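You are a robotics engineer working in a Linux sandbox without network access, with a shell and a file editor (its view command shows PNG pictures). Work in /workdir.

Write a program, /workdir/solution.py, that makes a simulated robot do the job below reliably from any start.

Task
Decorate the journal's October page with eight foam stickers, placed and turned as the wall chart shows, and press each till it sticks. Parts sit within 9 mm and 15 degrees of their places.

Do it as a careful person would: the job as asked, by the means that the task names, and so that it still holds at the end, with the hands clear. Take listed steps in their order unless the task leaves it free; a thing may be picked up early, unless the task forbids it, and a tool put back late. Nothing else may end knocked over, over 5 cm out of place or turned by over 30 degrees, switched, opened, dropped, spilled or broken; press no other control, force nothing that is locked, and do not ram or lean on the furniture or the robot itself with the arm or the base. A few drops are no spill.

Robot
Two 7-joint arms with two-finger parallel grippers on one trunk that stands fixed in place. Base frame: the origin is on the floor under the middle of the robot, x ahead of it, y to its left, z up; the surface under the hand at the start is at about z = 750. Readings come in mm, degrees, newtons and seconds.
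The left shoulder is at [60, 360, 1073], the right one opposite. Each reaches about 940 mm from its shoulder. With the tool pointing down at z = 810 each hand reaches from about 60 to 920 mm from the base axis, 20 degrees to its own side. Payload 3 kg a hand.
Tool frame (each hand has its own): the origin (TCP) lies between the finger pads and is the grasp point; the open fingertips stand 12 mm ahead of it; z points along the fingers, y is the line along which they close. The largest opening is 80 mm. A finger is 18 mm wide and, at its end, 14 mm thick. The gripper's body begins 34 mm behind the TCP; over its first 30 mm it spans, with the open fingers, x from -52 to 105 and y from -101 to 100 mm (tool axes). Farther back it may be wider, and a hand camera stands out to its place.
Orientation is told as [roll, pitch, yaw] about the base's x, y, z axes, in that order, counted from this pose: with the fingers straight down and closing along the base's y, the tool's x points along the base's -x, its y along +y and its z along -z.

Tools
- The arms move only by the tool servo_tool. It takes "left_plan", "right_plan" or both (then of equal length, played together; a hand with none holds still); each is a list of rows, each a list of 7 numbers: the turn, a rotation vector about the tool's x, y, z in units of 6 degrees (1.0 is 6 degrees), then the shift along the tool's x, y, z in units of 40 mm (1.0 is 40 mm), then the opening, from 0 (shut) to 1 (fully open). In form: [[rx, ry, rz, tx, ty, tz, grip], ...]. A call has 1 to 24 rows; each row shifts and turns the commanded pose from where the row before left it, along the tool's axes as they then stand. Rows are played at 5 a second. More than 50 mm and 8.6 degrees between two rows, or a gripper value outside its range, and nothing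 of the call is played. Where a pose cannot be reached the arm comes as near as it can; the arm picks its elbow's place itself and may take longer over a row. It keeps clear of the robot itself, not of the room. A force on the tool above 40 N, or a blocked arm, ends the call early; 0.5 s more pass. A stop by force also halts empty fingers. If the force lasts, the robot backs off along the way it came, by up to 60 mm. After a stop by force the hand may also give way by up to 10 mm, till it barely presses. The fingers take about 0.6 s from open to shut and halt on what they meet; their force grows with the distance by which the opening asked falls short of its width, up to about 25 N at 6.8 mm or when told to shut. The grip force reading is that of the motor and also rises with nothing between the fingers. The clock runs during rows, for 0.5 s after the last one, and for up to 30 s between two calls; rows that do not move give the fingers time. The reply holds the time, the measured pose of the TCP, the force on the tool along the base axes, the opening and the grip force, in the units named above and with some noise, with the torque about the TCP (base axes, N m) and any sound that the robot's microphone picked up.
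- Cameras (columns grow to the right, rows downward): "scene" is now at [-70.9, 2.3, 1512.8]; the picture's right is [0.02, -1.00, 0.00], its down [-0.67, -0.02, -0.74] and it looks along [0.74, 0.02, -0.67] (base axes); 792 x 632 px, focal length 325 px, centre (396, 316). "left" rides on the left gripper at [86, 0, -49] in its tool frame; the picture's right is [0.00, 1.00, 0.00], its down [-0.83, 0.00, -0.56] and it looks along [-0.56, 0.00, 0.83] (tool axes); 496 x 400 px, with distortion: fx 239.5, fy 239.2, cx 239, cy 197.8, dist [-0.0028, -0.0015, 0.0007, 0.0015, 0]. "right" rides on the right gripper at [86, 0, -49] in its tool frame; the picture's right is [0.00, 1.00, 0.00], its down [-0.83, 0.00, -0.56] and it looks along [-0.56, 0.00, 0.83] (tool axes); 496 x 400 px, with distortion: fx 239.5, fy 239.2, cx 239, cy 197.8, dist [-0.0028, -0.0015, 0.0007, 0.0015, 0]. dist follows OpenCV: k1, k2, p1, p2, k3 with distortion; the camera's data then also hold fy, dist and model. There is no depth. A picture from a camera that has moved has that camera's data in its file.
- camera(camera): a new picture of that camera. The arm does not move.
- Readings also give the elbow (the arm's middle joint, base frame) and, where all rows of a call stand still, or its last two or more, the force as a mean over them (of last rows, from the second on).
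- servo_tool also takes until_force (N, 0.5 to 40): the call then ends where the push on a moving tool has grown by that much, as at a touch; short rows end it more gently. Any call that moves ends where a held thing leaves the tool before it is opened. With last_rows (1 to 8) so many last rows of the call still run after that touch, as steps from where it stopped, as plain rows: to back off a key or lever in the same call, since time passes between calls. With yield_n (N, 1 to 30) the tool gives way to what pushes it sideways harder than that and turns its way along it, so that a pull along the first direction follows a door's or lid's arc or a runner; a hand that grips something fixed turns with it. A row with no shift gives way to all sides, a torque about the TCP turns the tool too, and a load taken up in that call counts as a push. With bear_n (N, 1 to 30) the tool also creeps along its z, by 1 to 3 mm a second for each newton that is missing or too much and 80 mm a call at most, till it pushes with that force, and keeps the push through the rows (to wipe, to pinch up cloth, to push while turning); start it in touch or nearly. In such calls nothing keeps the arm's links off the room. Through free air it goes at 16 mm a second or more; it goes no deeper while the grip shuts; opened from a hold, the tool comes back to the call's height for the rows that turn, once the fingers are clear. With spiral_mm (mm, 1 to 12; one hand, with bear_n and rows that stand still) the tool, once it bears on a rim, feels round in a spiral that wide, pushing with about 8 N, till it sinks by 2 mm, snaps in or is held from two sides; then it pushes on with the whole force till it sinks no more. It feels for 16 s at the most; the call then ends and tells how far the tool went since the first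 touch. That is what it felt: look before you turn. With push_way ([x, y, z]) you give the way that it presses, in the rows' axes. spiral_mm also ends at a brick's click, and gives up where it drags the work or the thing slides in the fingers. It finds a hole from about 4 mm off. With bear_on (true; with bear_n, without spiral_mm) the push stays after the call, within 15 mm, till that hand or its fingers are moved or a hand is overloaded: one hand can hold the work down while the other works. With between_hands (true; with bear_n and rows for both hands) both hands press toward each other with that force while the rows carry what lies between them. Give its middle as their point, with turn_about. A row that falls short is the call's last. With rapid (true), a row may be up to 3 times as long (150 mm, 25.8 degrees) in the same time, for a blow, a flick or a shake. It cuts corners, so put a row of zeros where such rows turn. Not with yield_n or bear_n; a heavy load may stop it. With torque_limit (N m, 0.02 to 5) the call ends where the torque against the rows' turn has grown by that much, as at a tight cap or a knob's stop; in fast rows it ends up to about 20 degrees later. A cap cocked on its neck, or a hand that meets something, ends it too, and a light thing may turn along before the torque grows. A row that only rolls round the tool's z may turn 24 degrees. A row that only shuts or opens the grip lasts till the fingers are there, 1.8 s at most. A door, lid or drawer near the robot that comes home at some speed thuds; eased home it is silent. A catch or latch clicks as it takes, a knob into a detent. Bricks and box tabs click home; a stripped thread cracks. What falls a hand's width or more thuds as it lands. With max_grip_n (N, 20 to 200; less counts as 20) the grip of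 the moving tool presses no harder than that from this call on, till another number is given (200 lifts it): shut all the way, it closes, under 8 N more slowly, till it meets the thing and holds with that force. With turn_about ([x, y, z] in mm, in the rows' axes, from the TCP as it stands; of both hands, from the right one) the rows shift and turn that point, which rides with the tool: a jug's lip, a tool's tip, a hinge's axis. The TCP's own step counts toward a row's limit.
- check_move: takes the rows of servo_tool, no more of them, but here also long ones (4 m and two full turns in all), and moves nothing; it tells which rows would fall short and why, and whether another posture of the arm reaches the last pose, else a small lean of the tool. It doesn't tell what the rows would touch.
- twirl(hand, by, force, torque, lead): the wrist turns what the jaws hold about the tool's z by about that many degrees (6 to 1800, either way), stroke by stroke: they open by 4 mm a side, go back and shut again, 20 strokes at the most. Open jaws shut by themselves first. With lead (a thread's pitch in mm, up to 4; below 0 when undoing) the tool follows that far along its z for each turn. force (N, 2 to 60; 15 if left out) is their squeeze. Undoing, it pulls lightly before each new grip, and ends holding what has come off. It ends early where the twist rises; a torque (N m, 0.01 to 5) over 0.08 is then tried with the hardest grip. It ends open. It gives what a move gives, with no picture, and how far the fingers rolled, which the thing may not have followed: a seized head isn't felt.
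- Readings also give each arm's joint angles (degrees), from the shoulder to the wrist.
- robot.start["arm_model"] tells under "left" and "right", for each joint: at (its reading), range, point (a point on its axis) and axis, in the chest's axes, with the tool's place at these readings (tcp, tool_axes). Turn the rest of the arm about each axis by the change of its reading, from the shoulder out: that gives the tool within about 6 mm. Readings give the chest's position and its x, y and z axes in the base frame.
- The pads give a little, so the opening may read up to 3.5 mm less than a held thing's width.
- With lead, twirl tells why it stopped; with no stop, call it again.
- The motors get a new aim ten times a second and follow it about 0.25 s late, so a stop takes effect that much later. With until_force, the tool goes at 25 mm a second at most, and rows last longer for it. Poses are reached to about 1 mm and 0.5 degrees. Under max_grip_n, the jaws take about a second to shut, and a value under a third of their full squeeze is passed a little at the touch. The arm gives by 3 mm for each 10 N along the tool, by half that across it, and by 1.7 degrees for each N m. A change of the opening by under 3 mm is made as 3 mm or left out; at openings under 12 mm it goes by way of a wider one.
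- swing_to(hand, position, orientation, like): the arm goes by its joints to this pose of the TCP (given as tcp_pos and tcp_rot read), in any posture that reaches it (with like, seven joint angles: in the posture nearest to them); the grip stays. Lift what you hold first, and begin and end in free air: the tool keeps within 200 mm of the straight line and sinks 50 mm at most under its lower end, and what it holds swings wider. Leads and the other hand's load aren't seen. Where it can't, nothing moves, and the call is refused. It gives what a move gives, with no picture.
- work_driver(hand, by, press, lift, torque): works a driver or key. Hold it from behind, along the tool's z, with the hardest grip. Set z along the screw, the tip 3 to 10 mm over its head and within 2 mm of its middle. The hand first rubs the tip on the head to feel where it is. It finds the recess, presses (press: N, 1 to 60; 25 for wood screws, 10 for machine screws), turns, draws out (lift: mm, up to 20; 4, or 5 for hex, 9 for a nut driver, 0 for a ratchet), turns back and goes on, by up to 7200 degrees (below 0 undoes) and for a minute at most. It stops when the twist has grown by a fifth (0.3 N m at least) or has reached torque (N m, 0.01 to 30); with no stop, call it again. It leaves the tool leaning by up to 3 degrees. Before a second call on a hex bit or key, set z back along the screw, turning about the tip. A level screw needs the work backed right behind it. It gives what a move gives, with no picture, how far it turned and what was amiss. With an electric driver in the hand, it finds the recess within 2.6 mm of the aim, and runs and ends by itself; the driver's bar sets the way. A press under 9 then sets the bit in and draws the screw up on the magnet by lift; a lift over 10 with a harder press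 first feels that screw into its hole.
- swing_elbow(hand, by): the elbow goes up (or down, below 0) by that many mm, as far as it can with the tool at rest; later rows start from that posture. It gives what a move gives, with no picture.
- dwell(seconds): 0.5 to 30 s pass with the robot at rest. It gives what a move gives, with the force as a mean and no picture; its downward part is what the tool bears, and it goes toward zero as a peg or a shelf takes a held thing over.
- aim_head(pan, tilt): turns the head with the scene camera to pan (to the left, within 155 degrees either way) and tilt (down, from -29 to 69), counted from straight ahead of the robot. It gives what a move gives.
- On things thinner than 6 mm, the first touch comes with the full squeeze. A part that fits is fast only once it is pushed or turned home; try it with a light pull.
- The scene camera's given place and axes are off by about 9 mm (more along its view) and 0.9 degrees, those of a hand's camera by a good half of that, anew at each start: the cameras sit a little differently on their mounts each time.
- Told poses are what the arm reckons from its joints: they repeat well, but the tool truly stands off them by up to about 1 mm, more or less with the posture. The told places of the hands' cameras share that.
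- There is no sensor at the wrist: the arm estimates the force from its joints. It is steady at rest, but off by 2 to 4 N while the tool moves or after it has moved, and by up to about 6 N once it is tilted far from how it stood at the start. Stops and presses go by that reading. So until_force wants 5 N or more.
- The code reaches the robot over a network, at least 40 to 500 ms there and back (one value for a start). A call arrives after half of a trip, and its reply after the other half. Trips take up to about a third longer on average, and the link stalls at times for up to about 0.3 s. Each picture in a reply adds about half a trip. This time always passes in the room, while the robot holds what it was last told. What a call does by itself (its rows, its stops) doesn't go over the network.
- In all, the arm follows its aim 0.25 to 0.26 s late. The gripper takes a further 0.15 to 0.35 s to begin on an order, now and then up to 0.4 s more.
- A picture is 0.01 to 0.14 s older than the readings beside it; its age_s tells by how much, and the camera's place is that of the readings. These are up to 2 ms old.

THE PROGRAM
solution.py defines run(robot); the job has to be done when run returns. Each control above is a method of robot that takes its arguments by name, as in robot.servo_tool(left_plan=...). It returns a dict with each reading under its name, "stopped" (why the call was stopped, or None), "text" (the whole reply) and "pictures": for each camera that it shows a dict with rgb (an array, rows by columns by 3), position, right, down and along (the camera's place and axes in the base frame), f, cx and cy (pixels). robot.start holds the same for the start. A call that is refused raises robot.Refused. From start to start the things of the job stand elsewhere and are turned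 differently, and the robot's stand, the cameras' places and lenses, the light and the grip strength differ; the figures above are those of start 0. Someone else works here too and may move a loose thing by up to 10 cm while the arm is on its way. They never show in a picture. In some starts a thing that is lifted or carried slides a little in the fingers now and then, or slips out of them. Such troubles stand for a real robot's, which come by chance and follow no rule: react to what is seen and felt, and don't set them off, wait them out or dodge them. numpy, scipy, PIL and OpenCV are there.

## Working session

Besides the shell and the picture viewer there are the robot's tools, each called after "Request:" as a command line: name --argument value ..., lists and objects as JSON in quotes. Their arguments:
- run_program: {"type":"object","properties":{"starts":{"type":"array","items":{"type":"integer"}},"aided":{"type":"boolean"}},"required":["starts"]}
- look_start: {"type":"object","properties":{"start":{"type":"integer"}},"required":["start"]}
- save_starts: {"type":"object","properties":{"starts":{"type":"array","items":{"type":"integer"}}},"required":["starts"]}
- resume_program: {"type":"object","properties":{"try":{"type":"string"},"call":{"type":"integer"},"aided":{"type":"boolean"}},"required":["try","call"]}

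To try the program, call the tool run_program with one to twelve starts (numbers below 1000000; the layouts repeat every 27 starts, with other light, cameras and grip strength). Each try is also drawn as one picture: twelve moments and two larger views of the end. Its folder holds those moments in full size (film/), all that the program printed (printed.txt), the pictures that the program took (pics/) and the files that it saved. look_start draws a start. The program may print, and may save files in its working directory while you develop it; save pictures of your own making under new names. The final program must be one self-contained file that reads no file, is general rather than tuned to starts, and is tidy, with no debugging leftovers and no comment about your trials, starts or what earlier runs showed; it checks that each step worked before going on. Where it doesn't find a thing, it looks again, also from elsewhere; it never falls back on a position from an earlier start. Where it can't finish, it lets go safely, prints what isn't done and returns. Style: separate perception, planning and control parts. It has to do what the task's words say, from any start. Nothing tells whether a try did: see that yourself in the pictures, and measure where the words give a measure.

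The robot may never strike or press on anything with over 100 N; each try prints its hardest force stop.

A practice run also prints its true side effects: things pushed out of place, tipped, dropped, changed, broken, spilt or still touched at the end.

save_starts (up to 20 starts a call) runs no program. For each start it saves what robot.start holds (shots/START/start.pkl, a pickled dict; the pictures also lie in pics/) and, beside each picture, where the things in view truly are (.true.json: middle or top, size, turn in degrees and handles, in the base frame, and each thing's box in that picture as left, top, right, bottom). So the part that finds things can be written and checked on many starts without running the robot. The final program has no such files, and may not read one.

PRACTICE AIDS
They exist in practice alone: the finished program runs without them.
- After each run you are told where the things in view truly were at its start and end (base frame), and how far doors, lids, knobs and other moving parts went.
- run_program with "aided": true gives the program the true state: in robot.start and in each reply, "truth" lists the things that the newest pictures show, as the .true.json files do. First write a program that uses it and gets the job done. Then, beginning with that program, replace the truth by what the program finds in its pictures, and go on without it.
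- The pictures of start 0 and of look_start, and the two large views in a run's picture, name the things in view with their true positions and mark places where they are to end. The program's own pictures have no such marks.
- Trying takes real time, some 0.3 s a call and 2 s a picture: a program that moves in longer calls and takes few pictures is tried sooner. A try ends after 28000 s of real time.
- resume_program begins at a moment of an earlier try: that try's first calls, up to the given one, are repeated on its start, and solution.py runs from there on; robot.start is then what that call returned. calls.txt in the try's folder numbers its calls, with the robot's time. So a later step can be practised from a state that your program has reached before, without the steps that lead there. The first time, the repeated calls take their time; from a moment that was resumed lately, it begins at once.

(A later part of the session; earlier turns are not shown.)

```bash
cd /workdir && cat parts/p6* parts/p7*
```

```text
# ---------------------------------------------------------------------------------------------
# Planning: what the arms can reach and where they fit
# ---------------------------------------------------------------------------------------------

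SHOULDER = {"left": np.array([60.0, 360.0, 1073.0]), "right": np.array([60.0, -360.0, 1073.0])}
PARKED = {"left": np.array([585.0, 570.0, 1030.0, 0.0, 0.0]),
          "right": np.array([585.0, -570.0, 1030.0, 0.0, 0.0])}
PARKED_JOINTS = [-22.0, 5.0, 0.0, 120.0, 0.0, 55.0, -22.0]
MIDDLE_TWIST = {"left": -45.0, "right": 45.0}   # of the last joint's range, from the arm's plane
MOST_TWIST = 152.0
UPPER_ARM, FOREARM, FOREARM_KINK = 326.6, 392.8, 12.1
WRIST_HEIGHT, WRIST_OFFSET = 207.0, 88.0
MOST_STRETCH = 712.0                            # from shoulder to wrist
TILTS = (0.0, 8.0, -8.0, 14.0, -14.0, 20.0, -20.0, 25.0, -25.0)
CARRY_Z = RAIL_Z + 34.0


def box_surface(low, high):
    spans = [np.linspace(a, b, int(np.ceil((b - a) / 16.0)) + 1) for a, b in zip(low, high)]
    points = np.array(list(product(*spans)))
    return points[np.any((points == low) | (points == high), 1)]


# The hand's surface in tool axes: body, side box, camera and its stalk, flange, button housing.
HAND_POINTS = np.concatenate([
    box_surface((-23, -102, -108), (23, 102, -34)),
    box_surface((-52, -16, -80), (-28, 16, -45)),
    box_surface((74, -22, -84), (106, 22, -52)),
    box_surface((28, -5, -92), (76, 5, -78)),
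    *(at_height(45.0 * heading(np.arange(0.0, 360.0, 20.0)), z) for z in (-105, -125, -145, -165)),
    box_surface((-36, -90, -160), (36, -45, -110)),
])
# The fingers with what they may hold; without their tips, which may pass closer over things.
FINGER_POINTS = box_surface((-22, -54, -34), (22, 54, -4))


def subdivided(waypoints, most_mm, most_degrees):
    """Poses along straight legs between waypoints, the first left out."""
    poses = []
    for start, end in zip(waypoints, waypoints[1:]):
        count = max(np.linalg.norm((end - start)[:3]) / most_mm,
                    np.linalg.norm((end - start)[3:]) / most_degrees, 1)
        poses.extend(np.linspace(start, end, int(np.ceil(count)) + 1)[1:])
    return np.array(poses)


def twist_of(hand, poses):
    return poses[..., 3] - bearing(poses[..., :2] - SHOULDER[hand][:2]) - MIDDLE_TWIST[hand]


def within_twist(hand, poses):
    """The same poses, with whole turns added to their yaw as the last joint needs them."""
    twist = twist_of(hand, poses)
    return poses + (wrapped(twist) - twist)[..., None] * [0, 0, 0, 1, 0]


def posture(hand, poses):
    """With the elbow up: the wrist's place, the forearm's direction, and the wrist's bend."""
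    pointing = tool_axes(poses)[..., 2]
    above = poses[:, :3] - WRIST_HEIGHT * pointing
    forearm = level = unit((above - SHOULDER[hand]) * [1, 1, 0])
    for _ in range(3):
        ahead = forearm + 0.5 * level
        ahead = unit(ahead - np.sum(ahead * pointing, 1, keepdims=True) * pointing)
        wrist = above - WRIST_OFFSET * ahead
        span = wrist - SHOULDER[hand]
        stretch = np.linalg.norm(span, axis=1)
        cosine = (FOREARM ** 2 + stretch ** 2 - UPPER_ARM ** 2) / (2 * FOREARM * stretch)
        dip = (np.arccos(np.clip(cosine, -1, 1)) - np.arcsin(span[:, 2] / stretch)
               + np.radians(FOREARM_KINK))
        level = unit(span * [1, 1, 0])
        forearm = level * np.cos(dip)[:, None] - np.outer(np.sin(dip), [0, 0, 1])
    return wrist, forearm, np.degrees(np.arcsin(np.sum(forearm * ahead, 1)))


def reach_costs(hand, poses):
    """0 for poses that are comfortably reached, infinite for those that aren't reached."""
    wrist, _, bend = posture(hand, poses)
    stretch = np.linalg.norm(wrist - SHOULDER[hand], axis=1)
    twist = np.abs(twist_of(hand, poses))
    excesses = [stretch - MOST_STRETCH + 22, 15 - bend, twist - MOST_TWIST + 15]
    cost = np.sum((np.maximum(excesses, 0) / 15) ** 2, 0)
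    reached = (stretch < MOST_STRETCH) & (stretch > 300) & (bend > -12) & (twist < MOST_TWIST)
    other_hand = PARKED[hand][:2] * [1, -1]
    reached &= np.linalg.norm(poses[:, :2] - other_hand, axis=1) > 300
    return np.where(reached, cost, np.inf)


def clearances(hand, poses, obstacles, points=HAND_POINTS):
    """Least distance of hand, wrist and forearm from what stands on the desk."""
    axes = tool_axes(poses)
    surface = poses[:, None, :3] + points @ axes.transpose(0, 2, 1)
    wrist, forearm, _ = posture(hand, poses)
    balls = [(poses[:, :3] - WRIST_HEIGHT * axes[..., 2], 52), (wrist, 62),
             (wrist - 90 * forearm, 70), (wrist - 180 * forearm, 75)]
    return np.min([obstacles.gap(surface).min(1)]
                  + [obstacles.gap(middle) - radius for middle, radius in balls], 0)


def pose_costs(hand, poses, obstacles, points=HAND_POINTS):
    cost = reach_costs(hand, poses)
    reached = np.isfinite(cost)
    gap = clearances(hand, poses[reached], obstacles, points)
    cost[reached] += np.where(gap > 2, (np.maximum(18 - gap, 0) / 8) ** 3, np.inf)
    return cost


def room_below(poses, obstacles):
    """How far the TCP is from standing over anything taller than the rack."""
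    return obstacles.gap(at_height(poses[:, :2], RAIL_Z + 25.0))


def level_route(hand, start, goal, obstacles, floor, margin, berth):
    """Waypoints up to a height, around what stands in the way, and down; or None.

    The hand keeps a margin from all things, and what it holds a berth from being over tall
    ones, unless the ends of the route are closer than that themselves.
    """
    points = np.r_[HAND_POINTS, FINGER_POINTS]
    first, last = ends = np.array([raised(end, max(floor - end[2], 0.0)) for end in (start, goal)])
    margin = min(margin, *clearances(hand, ends, obstacles, points) - 1.5)
    berth = min(berth, *room_below(ends, obstacles) - 1.5)

    def passable(one, other):
        poses = subdivided([one, other], 15.0, 6.0)
        return (np.isfinite(reach_costs(hand, poses)[:-1]).all()
                and room_below(poses, obstacles).min() >= berth
                and clearances(hand, poses, obstacles, points).min() >= margin)

    if passable(first, last):
        return [first, last, goal]
    rings = (radius * heading(np.arange(0.0, 360.0, 45.0)) for radius in (60, 130, 210, 300))
    shifts = np.pad(np.r_[[[0.0, 0.0]], *rings], ((0, 0), (0, 3)))
    exits = [pose for pose in first + shifts if passable(first, pose)]
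    entries = [pose for pose in last + shifts if passable(pose, last)]
    routes = [[first, one, other, last, goal] for one, other in product(exits, entries)]
    routes.sort(key=lambda route: np.linalg.norm(np.diff(route, axis=0)[:, :3], axis=1).sum())
    return next((route for route in routes if passable(route[1], route[2])), None)


def plan_route(hand, start, goal, obstacles, carrying):
    """Waypoints from one pose to another, as low as the things on the desk allow."""
    berth, over_all = 12.0 if carrying else -np.inf, obstacles.highest + 45.0
    for limits in ((CARRY_Z, 25.0, berth), (CARRY_Z, 14.0, berth), (CARRY_Z + 40, 14.0, berth),
                   (over_all - 50, 14.0, berth), (over_all, 14.0, berth),
                   (over_all, 14.0, -np.inf)):
        route = level_route(hand, start, goal, obstacles, *limits)
        if route:
            return route
    raise OutOfReach(f"the {hand} arm has no free way")


def aimed_poses(target, distance, yaws, tilts):
    """Poses whose camera has the target at this distance, in the part that no finger hides."""
    poses = np.pad(grid(yaws, tilts).reshape(-1, 2), ((0, 0), (3, 0)))
    slant = np.radians(CAMERA_SLANT - 9.0 - poses[:, 4])
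    sight = np.c_[heading(poses[:, 3]) * np.sin(slant)[:, None], -np.cos(slant)]
    poses[:, :3] = target - distance * sight - tool_axes(poses) @ CAMERA_AT
    return poses


def plan_view(hand, target, distance, obstacles, like, steadiness=0.3):
    """Cost and pose of a steep, clear view of a point, turned not far from a given pose."""
    yaws = like[3] + np.arange(-180.0, 180.0, 15.0)
    tilts = np.r_[like[4], np.arange(-15.0, 31.0, 10.0)]
    farther = np.array([1.0, 1.2, 1.45])
    poses = np.concatenate([aimed_poses(target, distance * by, yaws, tilts) for by in farther])
    poses = within_twist(hand, poses)
    cost = pose_costs(hand, poses, obstacles, np.r_[HAND_POINTS, FINGER_POINTS])
    cost += np.repeat(4.0 * (farther - 1), len(poses) // len(farther))
    cost += ((CAMERA_SLANT - 9.0 - poses[:, 4]) / 30) ** 2
    cost += steadiness * np.abs(poses[:, 3:] - like[3:]) @ [1 / 60, 1 / 20]
    eyes = poses[:, :3] + tool_axes(poses) @ CAMERA_AT
    sight_lines = target + np.linspace(0.25, 0.95, 12)[:, None, None] * (eyes - target)
    cost += 3.0 * np.clip(1.0 - obstacles.gap(sight_lines).min(0) / 15.0, 0.0, 1.0)
    cost[poses[:, 2] < target[2] + 60] = np.inf
    return cost.min(), poses[cost.argmin()]


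# ---------------------------------------------------------------------------------------------
# Planning: how the fingers meet a sticker
# ---------------------------------------------------------------------------------------------

PICK_PLAY = 4.5      # between a finger that comes down and the sticker beside it
RELEASE_PLAY = 2.0   # the same when the finger leaves
SQUASH = 6.0         # the most by which the opening asked falls short of a sticker's width
DEPTHS = (0.0, 2.5, 5.0)
PAD_SWELL = 1.5      # by which a pad stands out behind its tip, where deep grips hold

# A contact: the TCP's place and the hand's yaw in the sticker's axes, the hand's tilt, how deep
# the fingers go under the sticker, the span that they must clear, and the sticker's width
# between the pads.
CONTACT = np.dtype([(name, float) for name in
                    ("x", "y", "yaw", "tilt", "depth", "span", "width", "cost")])


def tip_span(tilt, height):
    """From where to where a finger reaches ahead of the TCP, up to a height over its tip."""
    angle = np.radians(np.maximum(np.abs(tilt), 1e-3))
    edge = FINGER_HALF_WIDTH * np.cos(angle) - TIP_REACH * np.sin(angle)
    near = edge - np.minimum(height / np.tan(angle), 2 * FINGER_HALF_WIDTH * np.cos(angle))
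    far = edge + height * np.tan(angle)
    return np.where(tilt >= 0, [near, far], [-far, -near])


def tilt_cost(tilt):
    return (tilt / (22.0 if tilt > 0 else 16.0)) ** 2


def flanks(outline, yaw):
    """Functions for how far a sticker reaches to the left and to the right of a hand's heading."""
    ahead, left = turned(outline, -yaw).T
    order = np.roll(np.arange(len(ahead)), -ahead.argmin())
    split = ahead[order].argmax()
    sides = sorted((order[:split + 1], order[:split - 1:-1]), key=lambda side: -left[side].mean())
    return [lambda at, side=side, sign=sign: np.interp(at, ahead[side], sign * left[side])
            for side, sign in zip(sides, (1, -1))]


def grip_contacts(sticker):
    """Edge grips all round a sticker; the cheaper, the less it can turn or be squeezed out."""
    contacts, middles = [], np.arange(-6.0, 6.1, 1.5)[:, None]
    for yaw in np.arange(0.0, 360.0, 6.0):
        left, right = flanks(sticker.outline, yaw)
        swivelled = [flanks(sticker.outline, yaw + by) for by in (-10, -5, 5, 10)]
        for tilt, depth in product(TILTS, DEPTHS):
            pad = np.linspace(*tip_span(tilt, depth + 2.5), 13)
            tcp = middles - pad.mean()
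            stations, bearing_at, slopes, reaches, lengths = tcp + pad, [], [], [], []
            for flank in (left, right):
                reach = flank(stations)
                dent = np.maximum(reach - reach.max(1, keepdims=True) + 2.0, 0)
                share = dent / dent.sum(1, keepdims=True)
                bearing_at.append(np.sum(share * stations, 1))
                slopes.append(np.sum(share * (flank(stations + 1) - flank(stations - 1)) / 2, 1))
                reaches.append(reach.max(1))
                lengths.append(dent.mean(1) / 2.0 * np.ptp(pad))
            width = reaches[0] + reaches[1]
            skew = (bearing_at[0] - bearing_at[1]) / width
            slide = np.maximum(np.abs(slopes[0] + skew), np.abs(slopes[1] - skew))
            cost = ((slide / 0.2) ** 2 + (np.mean(bearing_at, 0) / 7) ** 2
                    + 1.0 - np.max(lengths, 0) / 24 - np.min(lengths, 0) / 36)
            narrowest = np.min([one(stations).max(1) + other(stations).max(1)
                                for one, other in swivelled], 0)
            cost += 1.85 * np.maximum(width - narrowest, 0)
            best = cost.argmin()
            aside = (reaches[0][best] - reaches[1][best]) / 2
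            swept = tcp[best] + np.linspace(*tip_span(tilt, depth + 4.5) + [-1.5, 1.5], 13)
            span = 2 * max(left(swept).max() - aside, right(swept).max() + aside)
            span += 2 * PAD_SWELL * (depth > 0)
            contacts.append((*turned([tcp[best, 0], aside], yaw), yaw, tilt, depth, span,
                             width[best], cost[best] + tilt_cost(tilt) - 0.25 * depth))
    return np.rec.array(contacts, CONTACT)


def press_contacts():
    """Ways to set the shut fingertips on a sticker's middle, or close to it."""
    ways = product(np.arange(0.0, 360.0, 6.0), TILTS, (0.0, -3.0, 3.0, -6.0, 6.0))
    return np.rec.array([(*turned([aside - tip_span(tilt, 0.5).mean(), 0.0], yaw), yaw, tilt,
                          0, 0, 0, tilt_cost(tilt) + (aside / 4.0) ** 2)
                         for yaw, tilt, aside in ways], CONTACT)


def contact_poses(hand, contacts, place):
    """Poses of these contacts, with the fingertips level with the sticker's underside."""
    xy = place.outward(np.stack([contacts.x, contacts.y], -1))
    z = place.z - THICKNESS + tip_depth(contacts.tilt)
    poses = np.stack([xy[..., 0], xy[..., 1], z, place.turn + contacts.yaw, contacts.tilt], -1)
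    return within_twist(hand, poses)


def finger_costs(contacts, poses, clutter, play):
    """Cost of bringing the fingertips close to low things, given as points on their tops."""
    tips = poses[:, 2:3] - tip_depth(poses[:, 4:])
    near = np.linalg.norm(clutter[:, :2] - poses[:, :2].mean(0), axis=1) < 70
    clutter = clutter[near & (clutter[:, 2] > tips.min() + 1.0)]
    ahead, left = np.moveaxis(turned(clutter[:, :2] - poses[:, None, :2], -poses[:, 3:4]), -1, 0)
    over_tips = clutter[:, 2] - tips
    back, front = tip_span(poses[:, 4:], np.maximum(over_tips, 0.0) + 0.5)
    inner = (contacts.width[:, None] - SQUASH) / 2
    outer = contacts.span[:, None] / 2 + play + FINGER_THICKNESS
    gaps = np.max([back - ahead, ahead - front, inner - np.abs(left), np.abs(left) - outer], 0)
    gap = np.where(over_tips > 1.0, gaps, np.inf).min(1, initial=10.0)
    return np.where(gap > 0.5, (np.maximum(5.0 - gap, 0) / 2) ** 2, 40.0 - 5.0 * gap)


class Surroundings(NamedTuple):
    obstacles: Obstacles
    clutter: np.ndarray     # points on the tops of the low things that the fingers must keep off


def grip_costs(hand, grips, poses, around, play):
    cost = pose_costs(hand, poses, around.obstacles)
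    fits = np.isfinite(cost)
    if fits.any():
        cost[fits] += finger_costs(grips[fits], poses[fits], around.clutter, play)
    return cost


def on_rail(place):
    return abs(place.z - RAIL_Z - THICKNESS) < 0.01


def picking_costs(hand, grips, place, around):
    """Only on a rail can the fingers reach under a sticker, which gives the surer hold.

    A leaning sticker is taken where both its edges are equally high.
    """
    poses = contact_poses(hand, grips, place)
    poses[:, 2] -= grips.depth
    cost = grip_costs(hand, grips, poses, around, PICK_PLAY)
    cost += (heading(poses[:, 3]) @ [place.lean_x, place.lean_y] / 10.0) ** 2
    if on_rail(place):
        return cost + 1.5 * (grips.depth == 0)
    return np.where(grips.depth == 0, cost, np.inf)


def laying_costs(hand, grips, place, around):
    return grip_costs(hand, grips, contact_poses(hand, grips, place), around, RELEASE_PLAY)


class Choice(NamedTuple):
    cost: float
    hand: str
    contact: np.record


def cheapest(costs, contacts):
    """The best of the contacts, given their costs for each hand."""
    return min((Choice(cost.min(), hand, contacts[cost.argmin()]) for hand, cost in costs.items()),
               key=lambda choice: choice.cost)


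RELAY_COST = 1.2


def plan_transfer(grips, penalties, source, goal, rests, around, most_cost):
    """The grip for a sticker's next move, and the place that the move ends at.

    Where no grip suits both ends, the sticker is first laid on one of the resting places.
    """
    def leg(known, other_costs, other_place, keep):
        choices = []
        for hand in HANDS:
            best = np.argsort(known[hand])[:keep]
            cost = known[hand][best] + other_costs(hand, grips[best], other_place, around)
            choices.append(cheapest({hand: cost}, grips[best]))
        return min(choices, key=lambda choice: choice.cost)

    at_source = {hand: grips.cost + penalties[hand] + picking_costs(hand, grips, source, around)
                 for hand in HANDS}
    shallow = np.where(grips.depth == 0, grips.cost, np.inf)
    at_goal = {hand: shallow + laying_costs(hand, grips, goal, around) for hand in HANDS}
    direct = leg(at_source, laying_costs, goal, len(grips))
    total, best = direct.cost, (direct, goal)
    least = RELAY_COST + sum(min(map(np.min, end.values())) for end in (at_source, at_goal))
    for rest in rests:
        if total <= least + 0.3:
            break
        first = leg(at_source, laying_costs, rest, 40)
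        cost = RELAY_COST + first.cost + leg(at_goal, picking_costs, rest, 30).cost
        if cost < total:
            total, best = cost, (first, rest)
    if total >= most_cost:
        raise Impasse("no grip on it is within reach and clear of other things")
    return best


# ---------------------------------------------------------------------------------------------
# Control
# ---------------------------------------------------------------------------------------------

ROWS_PER_CALL = 24
ROW_MM, ROW_DEGREES = 40.0, 6.0         # the units of a row
UPRIGHT = np.diag([-1.0, 1.0, -1.0])    # tool axes at zero roll, pitch and yaw
DOWN = np.array([0.0, 0.0, -1.0])
LEAST_GRIP_STEP = 3.2
GENTLEST_GRIP = 20.0
FOAM_SQUEEZE = (1.8, 12.0)              # least and most that a well gripped sticker answers with
MOST_STIFFNESS = 3.2                    # N per mm, of the arm on foam


class Arm:
    """One arm with its gripper and camera."""

    def __init__(self, robot, hand):
        self.robot, self.hand = robot, hand
        self.mount = np.zeros(4)
        self.biases = [np.zeros(3)]     # of the TCP's readings, against the camera's told places
        self.touches = []               # how far above their reckoned heights surfaces were met
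        self.trail = []                 # the poses at which the last moves ended
        self.pose = np.zeros(5)
        self.note(robot.start)
        self.asked_opening = min(self.opening, FULL_OPENING)

    def note(self, reply):
        def reading(name):
            return reply[f"{self.hand}_{name}"]

        turn = Rotation.from_euler("xyz", reading("tcp_rot"), degrees=True)
        self.axes = turn.as_matrix() @ UPRIGHT
        yaw = self.pose[3] + wrapped(bearing(self.axes[:2, 1]) - 90.0 - self.pose[3])
        tilt = np.degrees(np.arcsin(self.axes[2, 0]))
        self.tcp_reading = np.array(reading("tcp_pos"))
        self.pose = np.r_[self.tcp_reading - np.median(self.biases[-5:], 0), yaw, tilt]
        self.joints = np.array(reading("joint angles"))
        self.opening, self.squeeze = reading("grip_width"), reading("grasp_force")
        self.force = np.array(reply.get(f"{self.hand}_mean force", reading("wrist_force")))

    def play(self, steps, **options):
        """Play rows of [turn, shift] with the opening asked; returns why they stopped, or None."""
        for first in range(0, len(steps), ROWS_PER_CALL):
            rows = [[*map(float, step), self.asked_opening / FULL_OPENING]
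                    for step in steps[first:first + ROWS_PER_CALL]]
            try:
                reply = self.robot.servo_tool(**{f"{self.hand}_plan": rows}, **options)
            except self.robot.Refused as refusal:
                raise Failure(f"the {self.hand} arm refused a move: {refusal}") from refusal
            self.note(reply)
            self.trail.append(self.pose)
            if reply["stopped"]:
                return reply["stopped"]
        return None

    def steps_through(self, poses):
        points = np.r_[[self.pose[:3]], poses[:, :3]]
        axes = np.r_[[self.axes], tool_axes(poses)]
        back = axes[:-1].transpose(0, 2, 1)
        turns = Rotation.from_matrix(back @ axes[1:]).as_rotvec(degrees=True)
        shifts = (back @ np.diff(points, axis=0)[..., None])[..., 0]
        return np.c_[turns / ROW_DEGREES, shifts / ROW_MM]

    def follow(self, waypoints, pace=40.0):
        """Go through poses in free air, at so many mm a row, and come to rest at the last."""
        ahead = subdivided([self.pose, *waypoints], pace, 7.0)
        goal, carrying, false_alarms = ahead[-1:], self.holding, 0
        while len(ahead):
            leg = ahead[:ROWS_PER_CALL - 2]
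            stop = self.play(np.r_[self.steps_through(leg), np.zeros((2, 6))])
            if not stop:
                ahead = ahead[len(leg):]
                continue
            # Foam that gives in the grip may lose touch with a pad for a moment.
            false_alarms += 1
            if "left the tool" not in stop or self.holding != carrying or false_alarms > 5:
                raise Failure(f"the {self.hand} arm was stopped: {stop}")
            nearest = np.linalg.norm((leg - self.pose) * [1, 1, 1, 5, 5], axis=1).argmin()
            ahead = np.r_[subdivided([self.pose, leg[nearest]], pace, 7.0), ahead[nearest + 1:]]
        if 1.2 < np.linalg.norm(self.pose - goal) < 8.0:
            self.play(np.r_[self.steps_through(goal), np.zeros((2, 6))])
        if np.linalg.norm(self.pose - goal) > 3.0:
            raise OutOfReach(f"the {self.hand} arm falls short of a pose")

    @property
    def wound_up(self):
        """Whether the upper arm has rolled over, which leaves its joints little room."""
        return abs(self.joints[2]) > 100.0

    def swing_home(self):
        """From near the parked pose, go to it in the posture that leaves the joints most room."""
        try:
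            self.note(self.robot.swing_to(
                hand=self.hand, position=PARKED[self.hand][:3].tolist(),
                orientation=[0.0, 0.0, 0.0], like=PARKED_JOINTS))
        except self.robot.Refused as refusal:
            raise OutOfReach(f"the {self.hand} arm refused to swing: {refusal}") from refusal

    def shift(self, by, pace, rest=2, **options):
        """Shift the arm's aim, also against a load; returns why it stopped, or None."""
        count = max(1, int(np.ceil(np.linalg.norm(by) / pace)))
        step = np.r_[np.zeros(3), self.axes.T @ by / count / ROW_MM]
        return self.play(np.r_[[step] * count, np.zeros((rest, 6))], **options)

    def set_opening(self, opening):
        """Move the fingers, and wait till they and the foam between them have settled."""
        opening = float(np.clip(opening, 0.0, FULL_OPENING))
        if opening == self.asked_opening:
            return
        self.asked_opening = opening
        for _ in range(5):
            stop = self.play(np.zeros((7, 6)), max_grip_n=GENTLEST_GRIP)
            if not stop and (self.opening < 10.0 or self.squeeze < FOAM_SQUEEZE[1]):
                break

    @property
    def holding(self):
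        return self.squeeze > 0.9 and self.opening > 10.0

    def grip(self, width, squash):
        """Close on foam of about this width; returns whether it feels like that."""
        self.set_opening(width - squash)
        if self.squeeze < FOAM_SQUEEZE[0]:
            self.set_opening(self.asked_opening - LEAST_GRIP_STEP)
        return self.holding and self.squeeze < FOAM_SQUEEZE[1]

    def feel_down(self, pose, above, beyond=0.0):
        """Lower the hand from so far above a pose to so far beyond it; returns if it touched."""
        self.follow([raised(pose, above + 8.0), raised(pose, above)], pace=12.0)
        for _ in range(3):
            way = DOWN * (self.pose[2] - pose[2] + beyond)
            if not self.shift(way, 1.0, rest=0, until_force=6.0):
                return False
            if self.pose[2] < pose[2] + self.touch_height + 1.0:
                break
        return True

    @property
    def touch_height(self):
        """How far above a surface's reckoned height the fingertips meet it."""
        return float(np.median(self.touches)) if self.touches else 1.0

    def set_down(self, pose, above=4.0):
        """Bring the fingertips onto the surface that a pose has them on, or else to the pose."""
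        if not self.feel_down(pose, above, 4.5):
            self.follow([raised(pose, self.touch_height + 0.5)], pace=2.0)
        elif abs(self.pose[2] - pose[2]) < 2.5:
            self.touches.append(self.pose[2] - pose[2])

    def press_down(self, top, force, seconds):
        """Press straight down at a pose that just touches; returns the force that was kept up."""
        self.follow([raised(top, 12.0)])
        self.follow([raised(top, 2.5)], pace=4.0)
        unloaded, start = self.force[2], self.pose[2]
        step, depth = 2.5, 0.0
        while step > 0.3 and depth < 16.0:
            if self.shift(DOWN * step, 0.8):
                raise Failure("the press was stopped")
            depth += step
            step = min(force - (self.force[2] - unloaded), 0.7 * force) / MOST_STIFFNESS
        if self.play(np.zeros((round(5 * seconds), 6))):
            raise Failure("the press was stopped")
        kept = self.force[2] - unloaded
        self.shift(-DOWN * depth, 0.8, rest=0)
        self.follow([np.r_[self.pose[:2], start + 15.0, self.pose[3:]]], pace=8.0)
        return kept

    def look(self):
        picture = self.robot.camera(camera=self.hand)["pictures"][self.hand]
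        view = View(picture, self.opening, self.mount)
        self.biases.append(self.tcp_reading - view.tcp)
        self.pose[:3] = view.tcp
        return view
```

```bash
cd /workdir && sed -n 1,320p parts/p8*
```

```text
# ---------------------------------------------------------------------------------------------
# The job
# ---------------------------------------------------------------------------------------------

HOVER = 35.0                  # height over a sticker of the last look before touching it
CLOSE_ENOUGH = (4.0, 6.0)     # offset and turn at which a sticker is left where it lies
GOOD_ENOUGH = (6.0, 10.0)     # the same, once it has been moved several times
TOLERANCE = (9.0, 15.0)
PRESS_FORCE, PRESS_SECONDS = 9.0, 2.0
SURE_SCORE = 0.85             # of a match that needs no hint of where the sticker should be
LEAST_LEAN = 12.0             # a sticker that seems to lean less is handled as a level one
CLEAR_COST = 25.0             # a dearer move would bring the fingers onto something
MOVES_IN_A_ROW, MOST_MOVES, MOST_VAIN_HUNTS = 5, 14, 3    # for each sticker
ROUNDS = 4


def within(offset, limits):
    return offset[0] <= limits[0] and offset[1] <= limits[1]


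class Desk:
    """What is known of the things on the desk."""

    def __init__(self, obstacles, page):
        self.obstacles, self.page = obstacles, page
        self.places = {}     # of the stickers, where they were last seen or let go
        self.rack = None

    def on_page(self, place, margin=0.0):
        over = np.all(np.abs(self.page.inward(place.xy)) < PAGE_SIZE / 2 + margin)
        return over and place.z < RAIL_Z

    def page_moved_to(self, page):
        for sticker, place in self.places.items():
            if self.on_page(place):
                self.places[sticker] = page.carrying(place.relative_to(self.page))
        self.page = page

    def rack_moved(self, seen):
        """Follow the rack after some of the untouched stickers on it, and those after the rack."""
        self.rack.follow(seen)
        for sticker, home in self.rack.homes.items():
            self.places[sticker] = seen.get(sticker, self.rack.place.carrying(home))

    def settled(self, sticker, place):
        """A roughly measured place, corrected by what the sticker must be resting on."""
        if place.lean < LEAST_LEAN:
            place = Place(*place[:4])
        grounds = [TABLE_Z, PAGE_Z if self.on_page(place, 20.0) else RACK_FLOOR_Z, RAIL_Z]
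        error = min(sticker.lowest_at(place) - np.array(grounds), key=abs)
        return place._replace(z=place.z - error) if abs(error) < 3.3 + 0.1 * place.lean else place

    def gripping_place(self, sticker):
        """Where the fingers go for a sticker: for a leaning one, down to its foot."""
        place = self.places[sticker]
        if not place.lean:
            return place
        xy = self.rack.beside_rails(place.xy, 14.0) if self.rack.covers(place.xy) else place.xy
        return Place(*xy, sticker.lowest_at(place) + THICKNESS, *place[3:])

    def around(self, handled):
        """What is in the way when a sticker is handled."""
        spine = PAGE_SIZE[1] / 2
        facing_page = grid(np.arange(-105.0, 106.0, 3.0), np.arange(spine + 1, spine + 40, 4.0))
        points = [self.rack.tops(),
                  at_height(self.page.outward(facing_page.reshape(-1, 2)), self.page.z + 8.0)]
        for sticker, place in self.places.items():
            if sticker is not handled:
                rings = np.r_[sticker.outline[::3], 0.5 * sticker.outline[::12]]
                points.append(place.on_face(turned(rings, place.turn)))
        return Surroundings(self.obstacles, np.concatenate(points))

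    def resting_places(self, sticker, lettering):
        """Free places on the page where a sticker can be laid to be gripped anew."""
        spots = grid(np.arange(-80.0, 81.0, 8.0), np.arange(-44.0, 45.0, 8.0)).reshape(-1, 2)
        taken = np.r_[self.page.inward(self.around(sticker).clutter[:, :2]), lettering.points[::20]]
        room = cKDTree(taken).query(spots)[0] - np.linalg.norm(sticker.outline, axis=1).max()
        room = np.minimum(room, 8.0) - 0.01 * np.linalg.norm(spots - [-50, -20], axis=1)
        chosen = []
        for spot in spots[np.argsort(-room)[:np.sum(room > -2.0)]]:
            if all(np.linalg.norm(spot - other) > 35 for other in chosen):
                chosen.append(spot)
        return [self.page.carrying(Place(*spot, THICKNESS, turn))
                for spot in chosen[:4] for turn in (0, 30, -30, 60, -60, 90, -90, 135, -135, 180)]


def places_to_look(middle):
    """A point, then points around it, the nearest first."""
    offsets = grid(*[170.0 * np.arange(-3, 4)] * 2).reshape(-1, 2)
    points = middle + offsets[np.argsort(np.linalg.norm(offsets, axis=1), kind="stable")]
    return [point for point in points if 380 < point[0] < 950 and abs(point[1]) < 500]


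class Job:
    def __init__(self, robot):
        self.arms = {hand: Arm(robot, hand) for hand in HANDS}
        self.working = None
        self.desk = self.lettering = None
        self.stickers, self.grips, self.penalties = [], {}, {}
        self.lost = set()      # stickers whose place and height must be found anew
        self.ways = {}         # sticker -> points that it was carried over, the last first
        self.moves, self.vain_hunts = Counter(), Counter()
        self.placed, self.pressed = set(), set()
        self.troubles = {}

    # --- moving ---

    def go(self, arm, pose, pace=40.0):
        arm.follow(plan_route(arm.hand, arm.pose, pose, self.desk.obstacles, arm.holding), pace)

    def travel(self, hand, pose):
        """Take an empty hand to a pose, with the other one out of the way."""
        arm = self.arms[hand]
        if self.working != hand or arm.wound_up:
            self.park()
        self.working = hand
        try:
            self.go(arm, pose)
        except OutOfReach:
            self.park()
            self.working = hand
            self.go(arm, pose)
        return arm

    def park(self):
        """Take the working hand aside, and unwind its arm there."""
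        arm = self.arms.get(self.working)
        if arm is None:
            return
        try:
            self.go(arm, PARKED[arm.hand])
        except OutOfReach:
            if np.linalg.norm(arm.pose[:3] - PARKED[arm.hand][:3]) > 100.0:
                raise
        if arm.wound_up or np.linalg.norm(arm.pose - PARKED[arm.hand]) > 5.0:
            arm.swing_home()
        self.working = None

    def with_change_of_arm(self, hand, cost):
        return cost + (0.0 if hand == self.working else 0.7)

    def overview(self, point, z, distance):
        """A steep view of a point of the desk by the better placed arm; None if out of reach."""
        plans = {hand: plan_view(hand, np.r_[point, z], distance, self.desk.obstacles, arm.pose)
                 for hand, arm in self.arms.items()}
        hand = min(HANDS, key=lambda hand: self.with_change_of_arm(hand, plans[hand][0]))
        cost, pose = plans[hand]
        if not np.isfinite(cost):
            return None
        self.arms[hand].set_opening(FULL_OPENING)
        try:
            return self.travel(hand, pose).look()
        except OutOfReach:
            return None

    # --- getting ready ---

    def face_wall(self, arm):
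        """Yield views of the wall ahead from several places."""
        side = np.sign(SHOULDER[arm.hand][1])
        for x, y, z in ((680, 250, 1100), (680, 80, 1100), (640, 420, 1100), (600, 200, 1220),
                        (660, 330, 1040), (620, 130, 1040), (600, 500, 1160)):
            arm.follow([np.array([x, side * y, z, 0.0, CAMERA_SLANT - 90.0])])
            yield arm.look()

    def calibrate(self, arm):
        """Measure how the camera sits, from views that show each pad against the bare wall."""
        arm.set_opening(FULL_OPENING)
        marks = {}
        for view in self.face_wall(arm):
            marks = {side: pad_marks(view, side) or marks.get(side) for side in (-1, 1)}
            mount = measure_mount(view, marks) if all(marks.values()) else None
            if mount is not None:
                arm.mount = mount
                return
        raise Failure(f"the {arm.hand} camera doesn't show the finger pads")

    def study_chart(self, arm):
        """Find the chart, judge its distance from two views, and read it from close by."""
        for far in self.face_wall(arm):
            far_corners = find_chart_frame(far)
            if far_corners is None:
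                continue
            closer = 70.0 * unit(far.rays(far_corners).mean(0))
            arm.follow([raised(arm.pose + np.r_[closer, 0, 0], 20.0)])
            near = arm.look()
            near_corners = find_chart_frame(near)
            if near_corners is None:
                continue
            frame = triangulate([far, near], [far_corners, near_corners])
            distance = max(np.ptp(frame[:, 2]) * near.lens[1, 1] / 250.0, 220.0)
            for farther, aside in ((1.0, 0.0), (1.1, 50.0), (1.25, -50.0)):
                eye = frame.mean(0) + [-farther * distance, aside, 0.23 * farther * distance]
                pose = np.r_[eye - arm.axes @ CAMERA_AT, arm.pose[3:]]
                if np.isfinite(reach_costs(arm.hand, pose[None])[0]):
                    arm.follow([pose])
                    view = arm.look()
                    corners = find_chart_frame(view)
                    chart = None if corners is None else read_chart(view, corners)
                    if chart:
                        return chart
        return None

    def scan(self, arm, point):
        """A view of the desk around a point from well above, and the stereo points in it."""
        middle = aimed_poses(np.r_[point, TABLE_Z], 390.0, [0.0], [10.0])[0]
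        views = []
        for step in ((0, 0), (0, 40), (-40, 0), (0, -40), (40, 0)):
            arm.follow([middle + np.r_[step, 0, 0, 0]])
            views.append(arm.look())
        return views[0], stereo_points(views)

    def prepare(self):
        for arm in self.arms.values():
            arm.follow([raised(arm.pose, max(1050.0 - arm.pose[2], 0.0)), PARKED[arm.hand]])
        chart, scans = None, []
        for hand, point in (("left", (640, 180)), ("right", (700, -120))):
            arm = self.arms[hand]
            self.calibrate(arm)
            chart = chart or self.study_chart(arm)
            scans.append(self.scan(arm, point))
            arm.follow([PARKED[hand]])
        if not chart:
            raise Failure("the wall chart couldn't be read")
        self.stickers, self.lettering = chart
        for sticker in self.stickers:
            self.grips[sticker] = grip_contacts(sticker)
            self.penalties[sticker] = np.zeros(len(self.grips[sticker]))
        views, points = zip(*scans)
        ahead = views[0].on_level([views[0].lens[:2, 2]], PAGE_Z)[0]
        self.desk = Desk(Obstacles(np.concatenate(points)), Place(*ahead, PAGE_Z, 0.0))
        if not self.note_page(views[0], reach=220.0):
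            self.see_page()
        self.find_rack(views[::-1])

    def stickers_around(self, point):
        """The places of the stickers that lie at the rails' height around a point."""
        places = {}
        for distance in (240.0, 290.0, 200.0):
            view = self.overview(point, RAIL_Z, distance)
            for sticker in self.stickers if view else ():
                seen = sticker.pattern.search(view, Place(*point, RAIL_Z + THICKNESS, 0.0), 140)
                if seen and seen.score > SURE_SCORE:
                    places[sticker] = seen.place
            if len(places) in (0, STICKER_COUNT):
                break
            point = np.mean([place.xy for place in places.values()], 0)
        return places

    def find_rack(self, views):
        """Note where the stickers lie on the first green thing that carries most of them."""
        middle = np.mean([view.eye[:2] for view in views], 0)
        others = (self.overview(point, RAIL_Z, 330.0) for point in places_to_look(middle))
        for view in filter(None, chain(views, others)):
            for patch in green_patches(view):
                places = self.stickers_around(patch)
                if len(places) > STICKER_COUNT // 2:
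                    self.desk.rack = Rack(places)
                    self.lost = set(self.stickers) - set(places)
                    self.desk.places = places | dict.fromkeys(self.lost, self.desk.rack.place)
                    return
        raise Failure("the rack with the stickers wasn't found")

    # --- looking ---

    def note_page(self, view, reach=130.0):
        page = self.desk.page
        seen = (self.lettering.search(view, page, 15, 8) if reach < 200 else None) \
            or self.lettering.search(view, page, reach, 45)
        if seen:
            self.desk.page_moved_to(seen.place)
        return bool(seen)

    def see_page(self):
        """Measure the page's place; returns a view of the whole page."""
        for point in places_to_look(self.desk.page.xy):
            view = self.overview(point, PAGE_Z, 240.0)
            if view and self.note_page(view):
                if np.linalg.norm(self.desk.page.xy - point) < 25:
                    return view
                return self.see_page()
        raise Failure("the October page wasn't found")

    def note_rack(self, view, rack):
        """Look for the untouched stickers on a rack at this place, and follow it if they show."""
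        homes = self.desk.rack.homes
        found = {sticker: sticker.pattern.search(view, rack.carrying(home), 20, 30)
                 for sticker, home in homes.items()}
        seen = {sticker: sighting.place for sticker, sighting in found.items() if sighting}
        if len(seen) > len(homes) / 2:
            self.desk.rack_moved(seen)

    def locate(self, sticker):
        """Measure a sticker's place, and that of the page or rack that it lies on."""
        desk = self.desk
        if desk.on_page(desk.places[sticker], margin=10.0):
            view = self.see_page()
        else:
            view = self.overview(desk.places[sticker].xy, desk.places[sticker].z, 220.0)
            if view:
                self.note_rack(view, desk.rack.place)
        seen = None
        if view and sticker not in self.lost:
            seen = sticker.pattern.search(view, desk.places[sticker], 10, 30)
        if seen:
            desk.places[sticker] = seen.place
        else:
            self.find_again(sticker)
        return desk.places[sticker]

    def find_again(self, sticker):
        """Find a lost sticker; if it moved along with the rack, follow the rack too."""
        desk = self.desk
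        self.lost.add(sticker)
        place, view = self.hunt(sticker)
        self.lost.discard(sticker)
        home = desk.rack.homes.get(sticker)
        if home and place.z > RAIL_Z and place.lean < LEAST_LEAN:
```

```bash
cd /workdir && sed -n 321,620p parts/p8*; cat build.sh; ls dev
```

```text
            self.note_rack(view, place.carrying(Place(0, 0, 0, 0).relative_to(home)))
        desk.places[sticker] = desk.settled(sticker, place)
        if home and not within(place.offset_from(desk.rack.place.carrying(home)), (4.0, 8.0)):
            del desk.rack.homes[sticker]

    def hunt(self, sticker):
        """Look for a sticker along its last way and all around; returns its place and a view."""
        desk, last = self.desk, self.desk.places[sticker].xy
        if self.vain_hunts[sticker] >= MOST_VAIN_HUNTS:
            raise Impasse("it wasn't found")
        likely = [*self.ways.get(sticker, []), last, desk.rack.place.xy, desk.page.xy]
        visited = []
        for point in chain(likely, places_to_look(last)):
            # The sticker sheets beyond the journal show the same pictures.
            if desk.page.inward(point)[1] > PAGE_SIZE[1] / 2 or any(
                    np.linalg.norm(point - other) < 80 for other in visited):
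                continue
            visited.append(point)
            view = self.overview(point, PAGE_Z, 260.0 - 30.0 * self.vain_hunts[sticker])
            if view is None:
                continue
            planes = [Place(*point, (RAIL_Z + PAGE_Z) / 2, 0.0)]
            if np.linalg.norm(point - desk.rack.place.xy) < 130:
                planes += desk.rack.slopes()
            found = filter(None, (sticker.pattern.search(view, plane, 120) for plane in planes))
            for seen in sorted(found, key=lambda seen: -seen.score)[:2]:
                place = self.confirm(sticker, seen.place)
                if place:
                    return place, view
        self.vain_hunts[sticker] += 1
        raise Impasse("it wasn't found")

    def confirm(self, sticker, place):
        """A sticker's place, height and lean from two near views, or None if it isn't there."""
        first = self.overview(place.xy, np.clip(place.z, TABLE_Z, RAIL_Z), 180.0)
        if first is None:
            return None
        arm = self.arms[self.working]
        poses = arm.pose + np.outer([40.0, -40.0], np.r_[heading(arm.pose[3] + 90.0), 0, 0, 0])
        self.go(arm, poses[pose_costs(arm.hand, poses, self.desk.obstacles).argmin()])
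        views = [first, arm.look()]
        found = [sticker.pattern.search(view, place, 30, 30, least_score=0.6) for view in views]
        if not all(found):
            return None
        pixels = [[view.pixels(np.array(seen.place[:3]))] for view, seen in zip(views, found)]
        start = Place(*triangulate(views, pixels)[0], *found[0].place[3:])
        place, score = sticker.pattern.refine(views, start, free=Place._fields)
        return place if TABLE_Z - 2 < place.z < RAIL_Z + 40 and score > SURE_SCORE else None

    def last_look(self, arm, sticker, limits):
        """From just above a sticker, measure its place once more."""
        expected = self.desk.places[sticker]
        seen = sticker.pattern.search(arm.look(), expected, 12, 30)
        if not (seen and within(seen.place.offset_from(expected), limits)):
            self.lost.add(sticker)
            raise Failure("it wasn't where it had been seen")
        return seen.place

    # --- handling ---

    def transfer(self, sticker, most_cost):
        """Move a sticker to its goal, or to a place on the page from where that can be done."""
        desk, grips = self.desk, self.grips[sticker].copy()
        source = desk.gripping_place(sticker)
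        grips.span += 0.2 * source.lean
        penalties = {}
        for hand, arm in self.arms.items():
            # Skimming over a rail takes a hand that has felt how high things are.
            skimming = (grips.depth == 0) & (on_rail(source) and not arm.touches)
            penalties[hand] = self.with_change_of_arm(hand, self.penalties[sticker] + 10 * skimming)
        choice, end = plan_transfer(
            grips, penalties, source, desk.page.carrying(sticker.goal),
            desk.resting_places(sticker, self.lettering), desk.around(sticker), most_cost)
        self.moves[sticker] += 1
        # Should the sticker need moving again, like grips are then less welcome.
        alike = np.abs(wrapped(2 * (grips.yaw - choice.contact.yaw))) < 20
        self.penalties[sticker] += 0.5 * alike * (1 + (grips.tilt == choice.contact.tilt))
        end_on_page = end.relative_to(desk.page)
        self.ways.pop(sticker, None)
        self.pressed.clear()    # the fingers may brush any of them loose
        arm = self.pick(choice.hand, sticker, choice.contact)
        arm.trail = [arm.pose]
        try:
            self.lay(arm, sticker, choice.contact, end_on_page)
        except Failure:
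            desk.places[sticker] = Place(*arm.pose[:2], TABLE_Z + THICKNESS, 0.0)
            self.ways[sticker] = subdivided([*arm.trail, arm.pose], 20.0, 360.0)[::-1, :2]
            raise
        self.lost.discard(sticker)

    def pick(self, hand, sticker, grip):
        desk = self.desk
        hover = contact_poses(hand, grip, desk.gripping_place(sticker))
        height = HOVER - min(grip.tilt, 0) + 0.4 * desk.places[sticker].lean
        arm = self.travel(hand, raised(hover, height))
        arm.set_opening(grip.span + 2 * PICK_PLAY)
        desk.places[sticker] = self.last_look(arm, sticker, (7.0, 12.0))
        # From here on, a step that goes wrong may leave the sticker anywhere.
        desk.rack.homes.pop(sticker, None)
        self.lost.add(sticker)
        place = desk.gripping_place(sticker)
        pose = contact_poses(hand, grip, place)
        if on_rail(place):
            arm.feel_down(raised(pose, arm.touch_height - (grip.depth or -0.7)), 11.0)
        else:
            arm.set_down(pose, 4.0 if desk.on_page(place) and not place.lean else 28.0)
        if arm.pose[2] > pose[2] + arm.touch_height + THICKNESS - 1.5:
            raise Failure("a finger came down on something")
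        if not arm.grip(grip.width, SQUASH if grip.depth else 0.75 * SQUASH):
            raise Failure("the fingers didn't get hold of it")
        return arm

    def carry(self, arm, pose):
        """Take a held sticker to a pose."""
        if arm.holding:
            self.go(arm, pose, pace=25.0)
        if not arm.holding:
            raise Failure("it slipped out of the fingers")

    def grip_as_held(self, arm, sticker, grip):
        """The grip as the camera shows it now; as it was, if the sticker doesn't show clearly."""
        hand = hand_place(arm.pose)
        turn = hand.turn - grip.yaw
        expected = Place(*(hand.xy - turned([grip.x, grip.y], turn)),
                         hand.z - tip_depth(grip.tilt) + THICKNESS + grip.depth, turn)
        squash = np.clip(arm.opening / grip.width, 0.7, 1.0)
        seen = grip.tilt > -15 and sticker.pattern.search(arm.look(), expected, 10, 36, squash)
        if not seen:
            return grip
        held, relative = grip.copy(), hand.relative_to(seen.place)
        held.x, held.y, held.yaw = relative.x, relative.y, relative.turn
        return held

    def lay(self, arm, sticker, grip, end_on_page):
        """Lift a gripped sticker, carry it to a place on the page, and let go of it there."""
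        desk, hand = self.desk, arm.hand
        arm.follow([raised(arm.pose, 12.0 + grip.depth)], pace=4.0)
        laying = contact_poses(hand, grip, desk.page.carrying(end_on_page))
        cost, pose = plan_view(hand, np.r_[desk.page.xy, PAGE_Z], 160.0, desk.obstacles, laying,
                               steadiness=3.0)
        if np.isfinite(cost):
            self.carry(arm, pose)
            self.note_page(arm.look())
        around, grips = desk.around(sticker), np.rec.array([tuple(grip)], CONTACT)
        for end in [desk.page.carrying(end_on_page), *desk.resting_places(sticker, self.lettering)]:
            if np.isfinite(laying_costs(hand, grips, end, around)[0]):
                break
        else:
            raise Failure("there is no place to lay it with this grip")
        self.carry(arm, raised(contact_poses(hand, grip, end), 15.0))
        held = self.grip_as_held(arm, sticker, grip)
        if np.isfinite(pose_costs(hand, contact_poses(hand, held, end)[None], desk.obstacles)[0]):
            grip = held
        arm.set_down(contact_poses(hand, grip, end))
        arm.set_opening(grip.span + 2 * RELEASE_PLAY)
        desk.places[sticker] = end
        arm.follow([raised(arm.pose, 10.0)], pace=5.0)
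        arm.set_opening(arm.asked_opening + 12.0)    # in case it still hangs on a pad
        arm.follow([raised(arm.pose, 12.0)], pace=12.0)

    def press(self, sticker):
        """Press a sticker onto the page with the shut fingertips."""
        place, contacts, costs = self.desk.places[sticker], press_contacts(), {}
        for hand, arm in self.arms.items():
            poses = raised(contact_poses(hand, contacts, place), THICKNESS)
            costs[hand] = (self.with_change_of_arm(hand, contacts.cost)
                           + pose_costs(hand, poses, self.desk.obstacles)
                           + 0.002 * np.abs(poses[:, 3] - arm.pose[3]))
        cost, hand, contact = cheapest(costs, contacts)
        if not np.isfinite(cost):
            raise Failure("the fingers can't get at it")
        hover = raised(contact_poses(hand, contact, place), HOVER - min(contact.tilt, 0))
        arm = self.travel(hand, hover)
        place = self.last_look(arm, sticker, (6.0, 10.0))
        arm.set_opening(0.0)
        top = raised(contact_poses(hand, contact, place), THICKNESS)
        if arm.press_down(top, PRESS_FORCE, PRESS_SECONDS) < 0.8 * PRESS_FORCE:
            raise Failure("it wasn't pressed hard enough")

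    # --- the steps of the job ---

    def offset(self, sticker):
        """How far a sticker is from its goal, by what was last seen."""
        return self.desk.places[sticker].offset_from(self.desk.page.carrying(sticker.goal))

    def give_up_step(self, sticker, failure):
        self.troubles[sticker] = str(failure)
        self.let_go()

    def bring_to_goal(self, sticker, most_cost):
        """Look and move a sticker in turn, until it is seen to lie at its goal."""
        for moves_left in range(MOVES_IN_A_ROW, -1, -1):
            try:
                place = self.locate(sticker)
                limits = CLOSE_ENOUGH if self.moves[sticker] < 3 else GOOD_ENOUGH
                if within(self.offset(sticker), limits) and not place.lean:
                    self.placed.add(sticker)
                    return
                if not moves_left or self.moves[sticker] >= MOST_MOVES:
                    raise Impasse("it couldn't be brought to its place")
                self.transfer(sticker, most_cost)
            except Failure as failure:
                self.give_up_step(sticker, failure)
                if isinstance(failure, Impasse):
                    return

    def fasten(self, sticker):
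        """Press a placed sticker; after a press that didn't work, look for it and press anew."""
        for attempt in range(3):
            try:
                if attempt:
                    self.locate(sticker)
                if within(self.offset(sticker), TOLERANCE):
                    self.press(sticker)
                    self.pressed.add(sticker)
                return
            except Failure as failure:
                self.give_up_step(sticker, failure)

    def inspect(self):
        """Look at the page, and strike off the stickers that aren't at their goals any more."""
        for sticker in [sticker for sticker in self.stickers if sticker in self.placed]:
            try:
                self.locate(sticker)
                if not within(self.offset(sticker), np.add(GOOD_ENOUGH, 1.0)):
                    raise Failure("it was shifted from its place")
            except Failure as failure:
                self.troubles[sticker] = str(failure)
                self.placed.discard(sticker)
                self.pressed.discard(sticker)

    def decorate(self):
        for _ in range(ROUNDS):
            for most_cost, sticker in product((CLEAR_COST, CLEAR_COST, np.inf), self.stickers):
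                if sticker not in self.placed:
                    self.bring_to_goal(sticker, most_cost)
            for sticker in self.stickers:
                if sticker in self.placed - self.pressed:
                    self.fasten(sticker)
            self.inspect()
            if len(self.pressed) == len(self.stickers):
                return

    def let_go(self):
        """Free the working hand: set down what it holds, and lift it off the desk."""
        arm = self.arms.get(self.working)
        if arm is None:
            return
        if arm.holding:
            arm.shift(DOWN * (arm.pose[2] - TABLE_Z), 3.0, rest=0, until_force=6.0)
            arm.shift(-DOWN, 1.0)
        if arm.asked_opening > 0.0:
            arm.set_opening(max(arm.asked_opening, arm.opening) + SQUASH + 2 * RELEASE_PLAY)
        arm.shift(-DOWN * max(CARRY_Z - arm.pose[2], 0.0), 10.0)

    def withdraw(self):
        self.let_go()
        self.park()

    def report(self):
        for sticker in self.stickers:
            if sticker in self.pressed:
                distance, turn = self.offset(sticker)
                print(f"Done: {sticker.name}, off by {distance:.1f} mm and {turn:.0f} degrees.")
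            else:
                trouble = self.troubles.get(sticker, "it wasn't placed and pressed")
                print(f"Not done: {sticker.name}: {trouble}.")


def run(robot):
    job = Job(robot)
    try:
        job.prepare()
        job.decorate()
    except Failure as failure:
        print(f"The job was given up: {failure}.")
    try:
        job.withdraw()
    except Failure as failure:
        print(f"The hands couldn't be parked: {failure}.")
    job.report()
#!/bin/bash
cd /workdir; cat parts/p*.py > solution.py
for f in "$@"; do cat dev/$f.py >> solution.py; done
python3 -m py_compile solution.py && wc -l solution.py
base.py
brief.py
crop.py
debug.py
e1.py
e10.py
e11.py
e12.py
e13.py
e14.py
e15.py
e2.py
e3.py
e4.py
e5.py
e6.py
e7.py
e8.py
e9.py
ed.py
errlog.py
fin.py
geo.py
knock.py
lib.py
mont.py
picof.py
presslog.py
set.pkl
sum.sh
t_cal.py
t_cal2.py
t_cal3.py
t_cal4.py
t_cal5.py
t_cal6.py
t_cal7.py
t_chart.py
t_chart0.py
t_close.py
t_desk.py
t_fit.py
t_layer.py
t_lean.py
t_lolly.py
t_match.py
t_match2.py
t_out.py
t_pads.py
t_plan.py
t_plan2.py
t_set.py
t_shape.py
t_stereo.py
```

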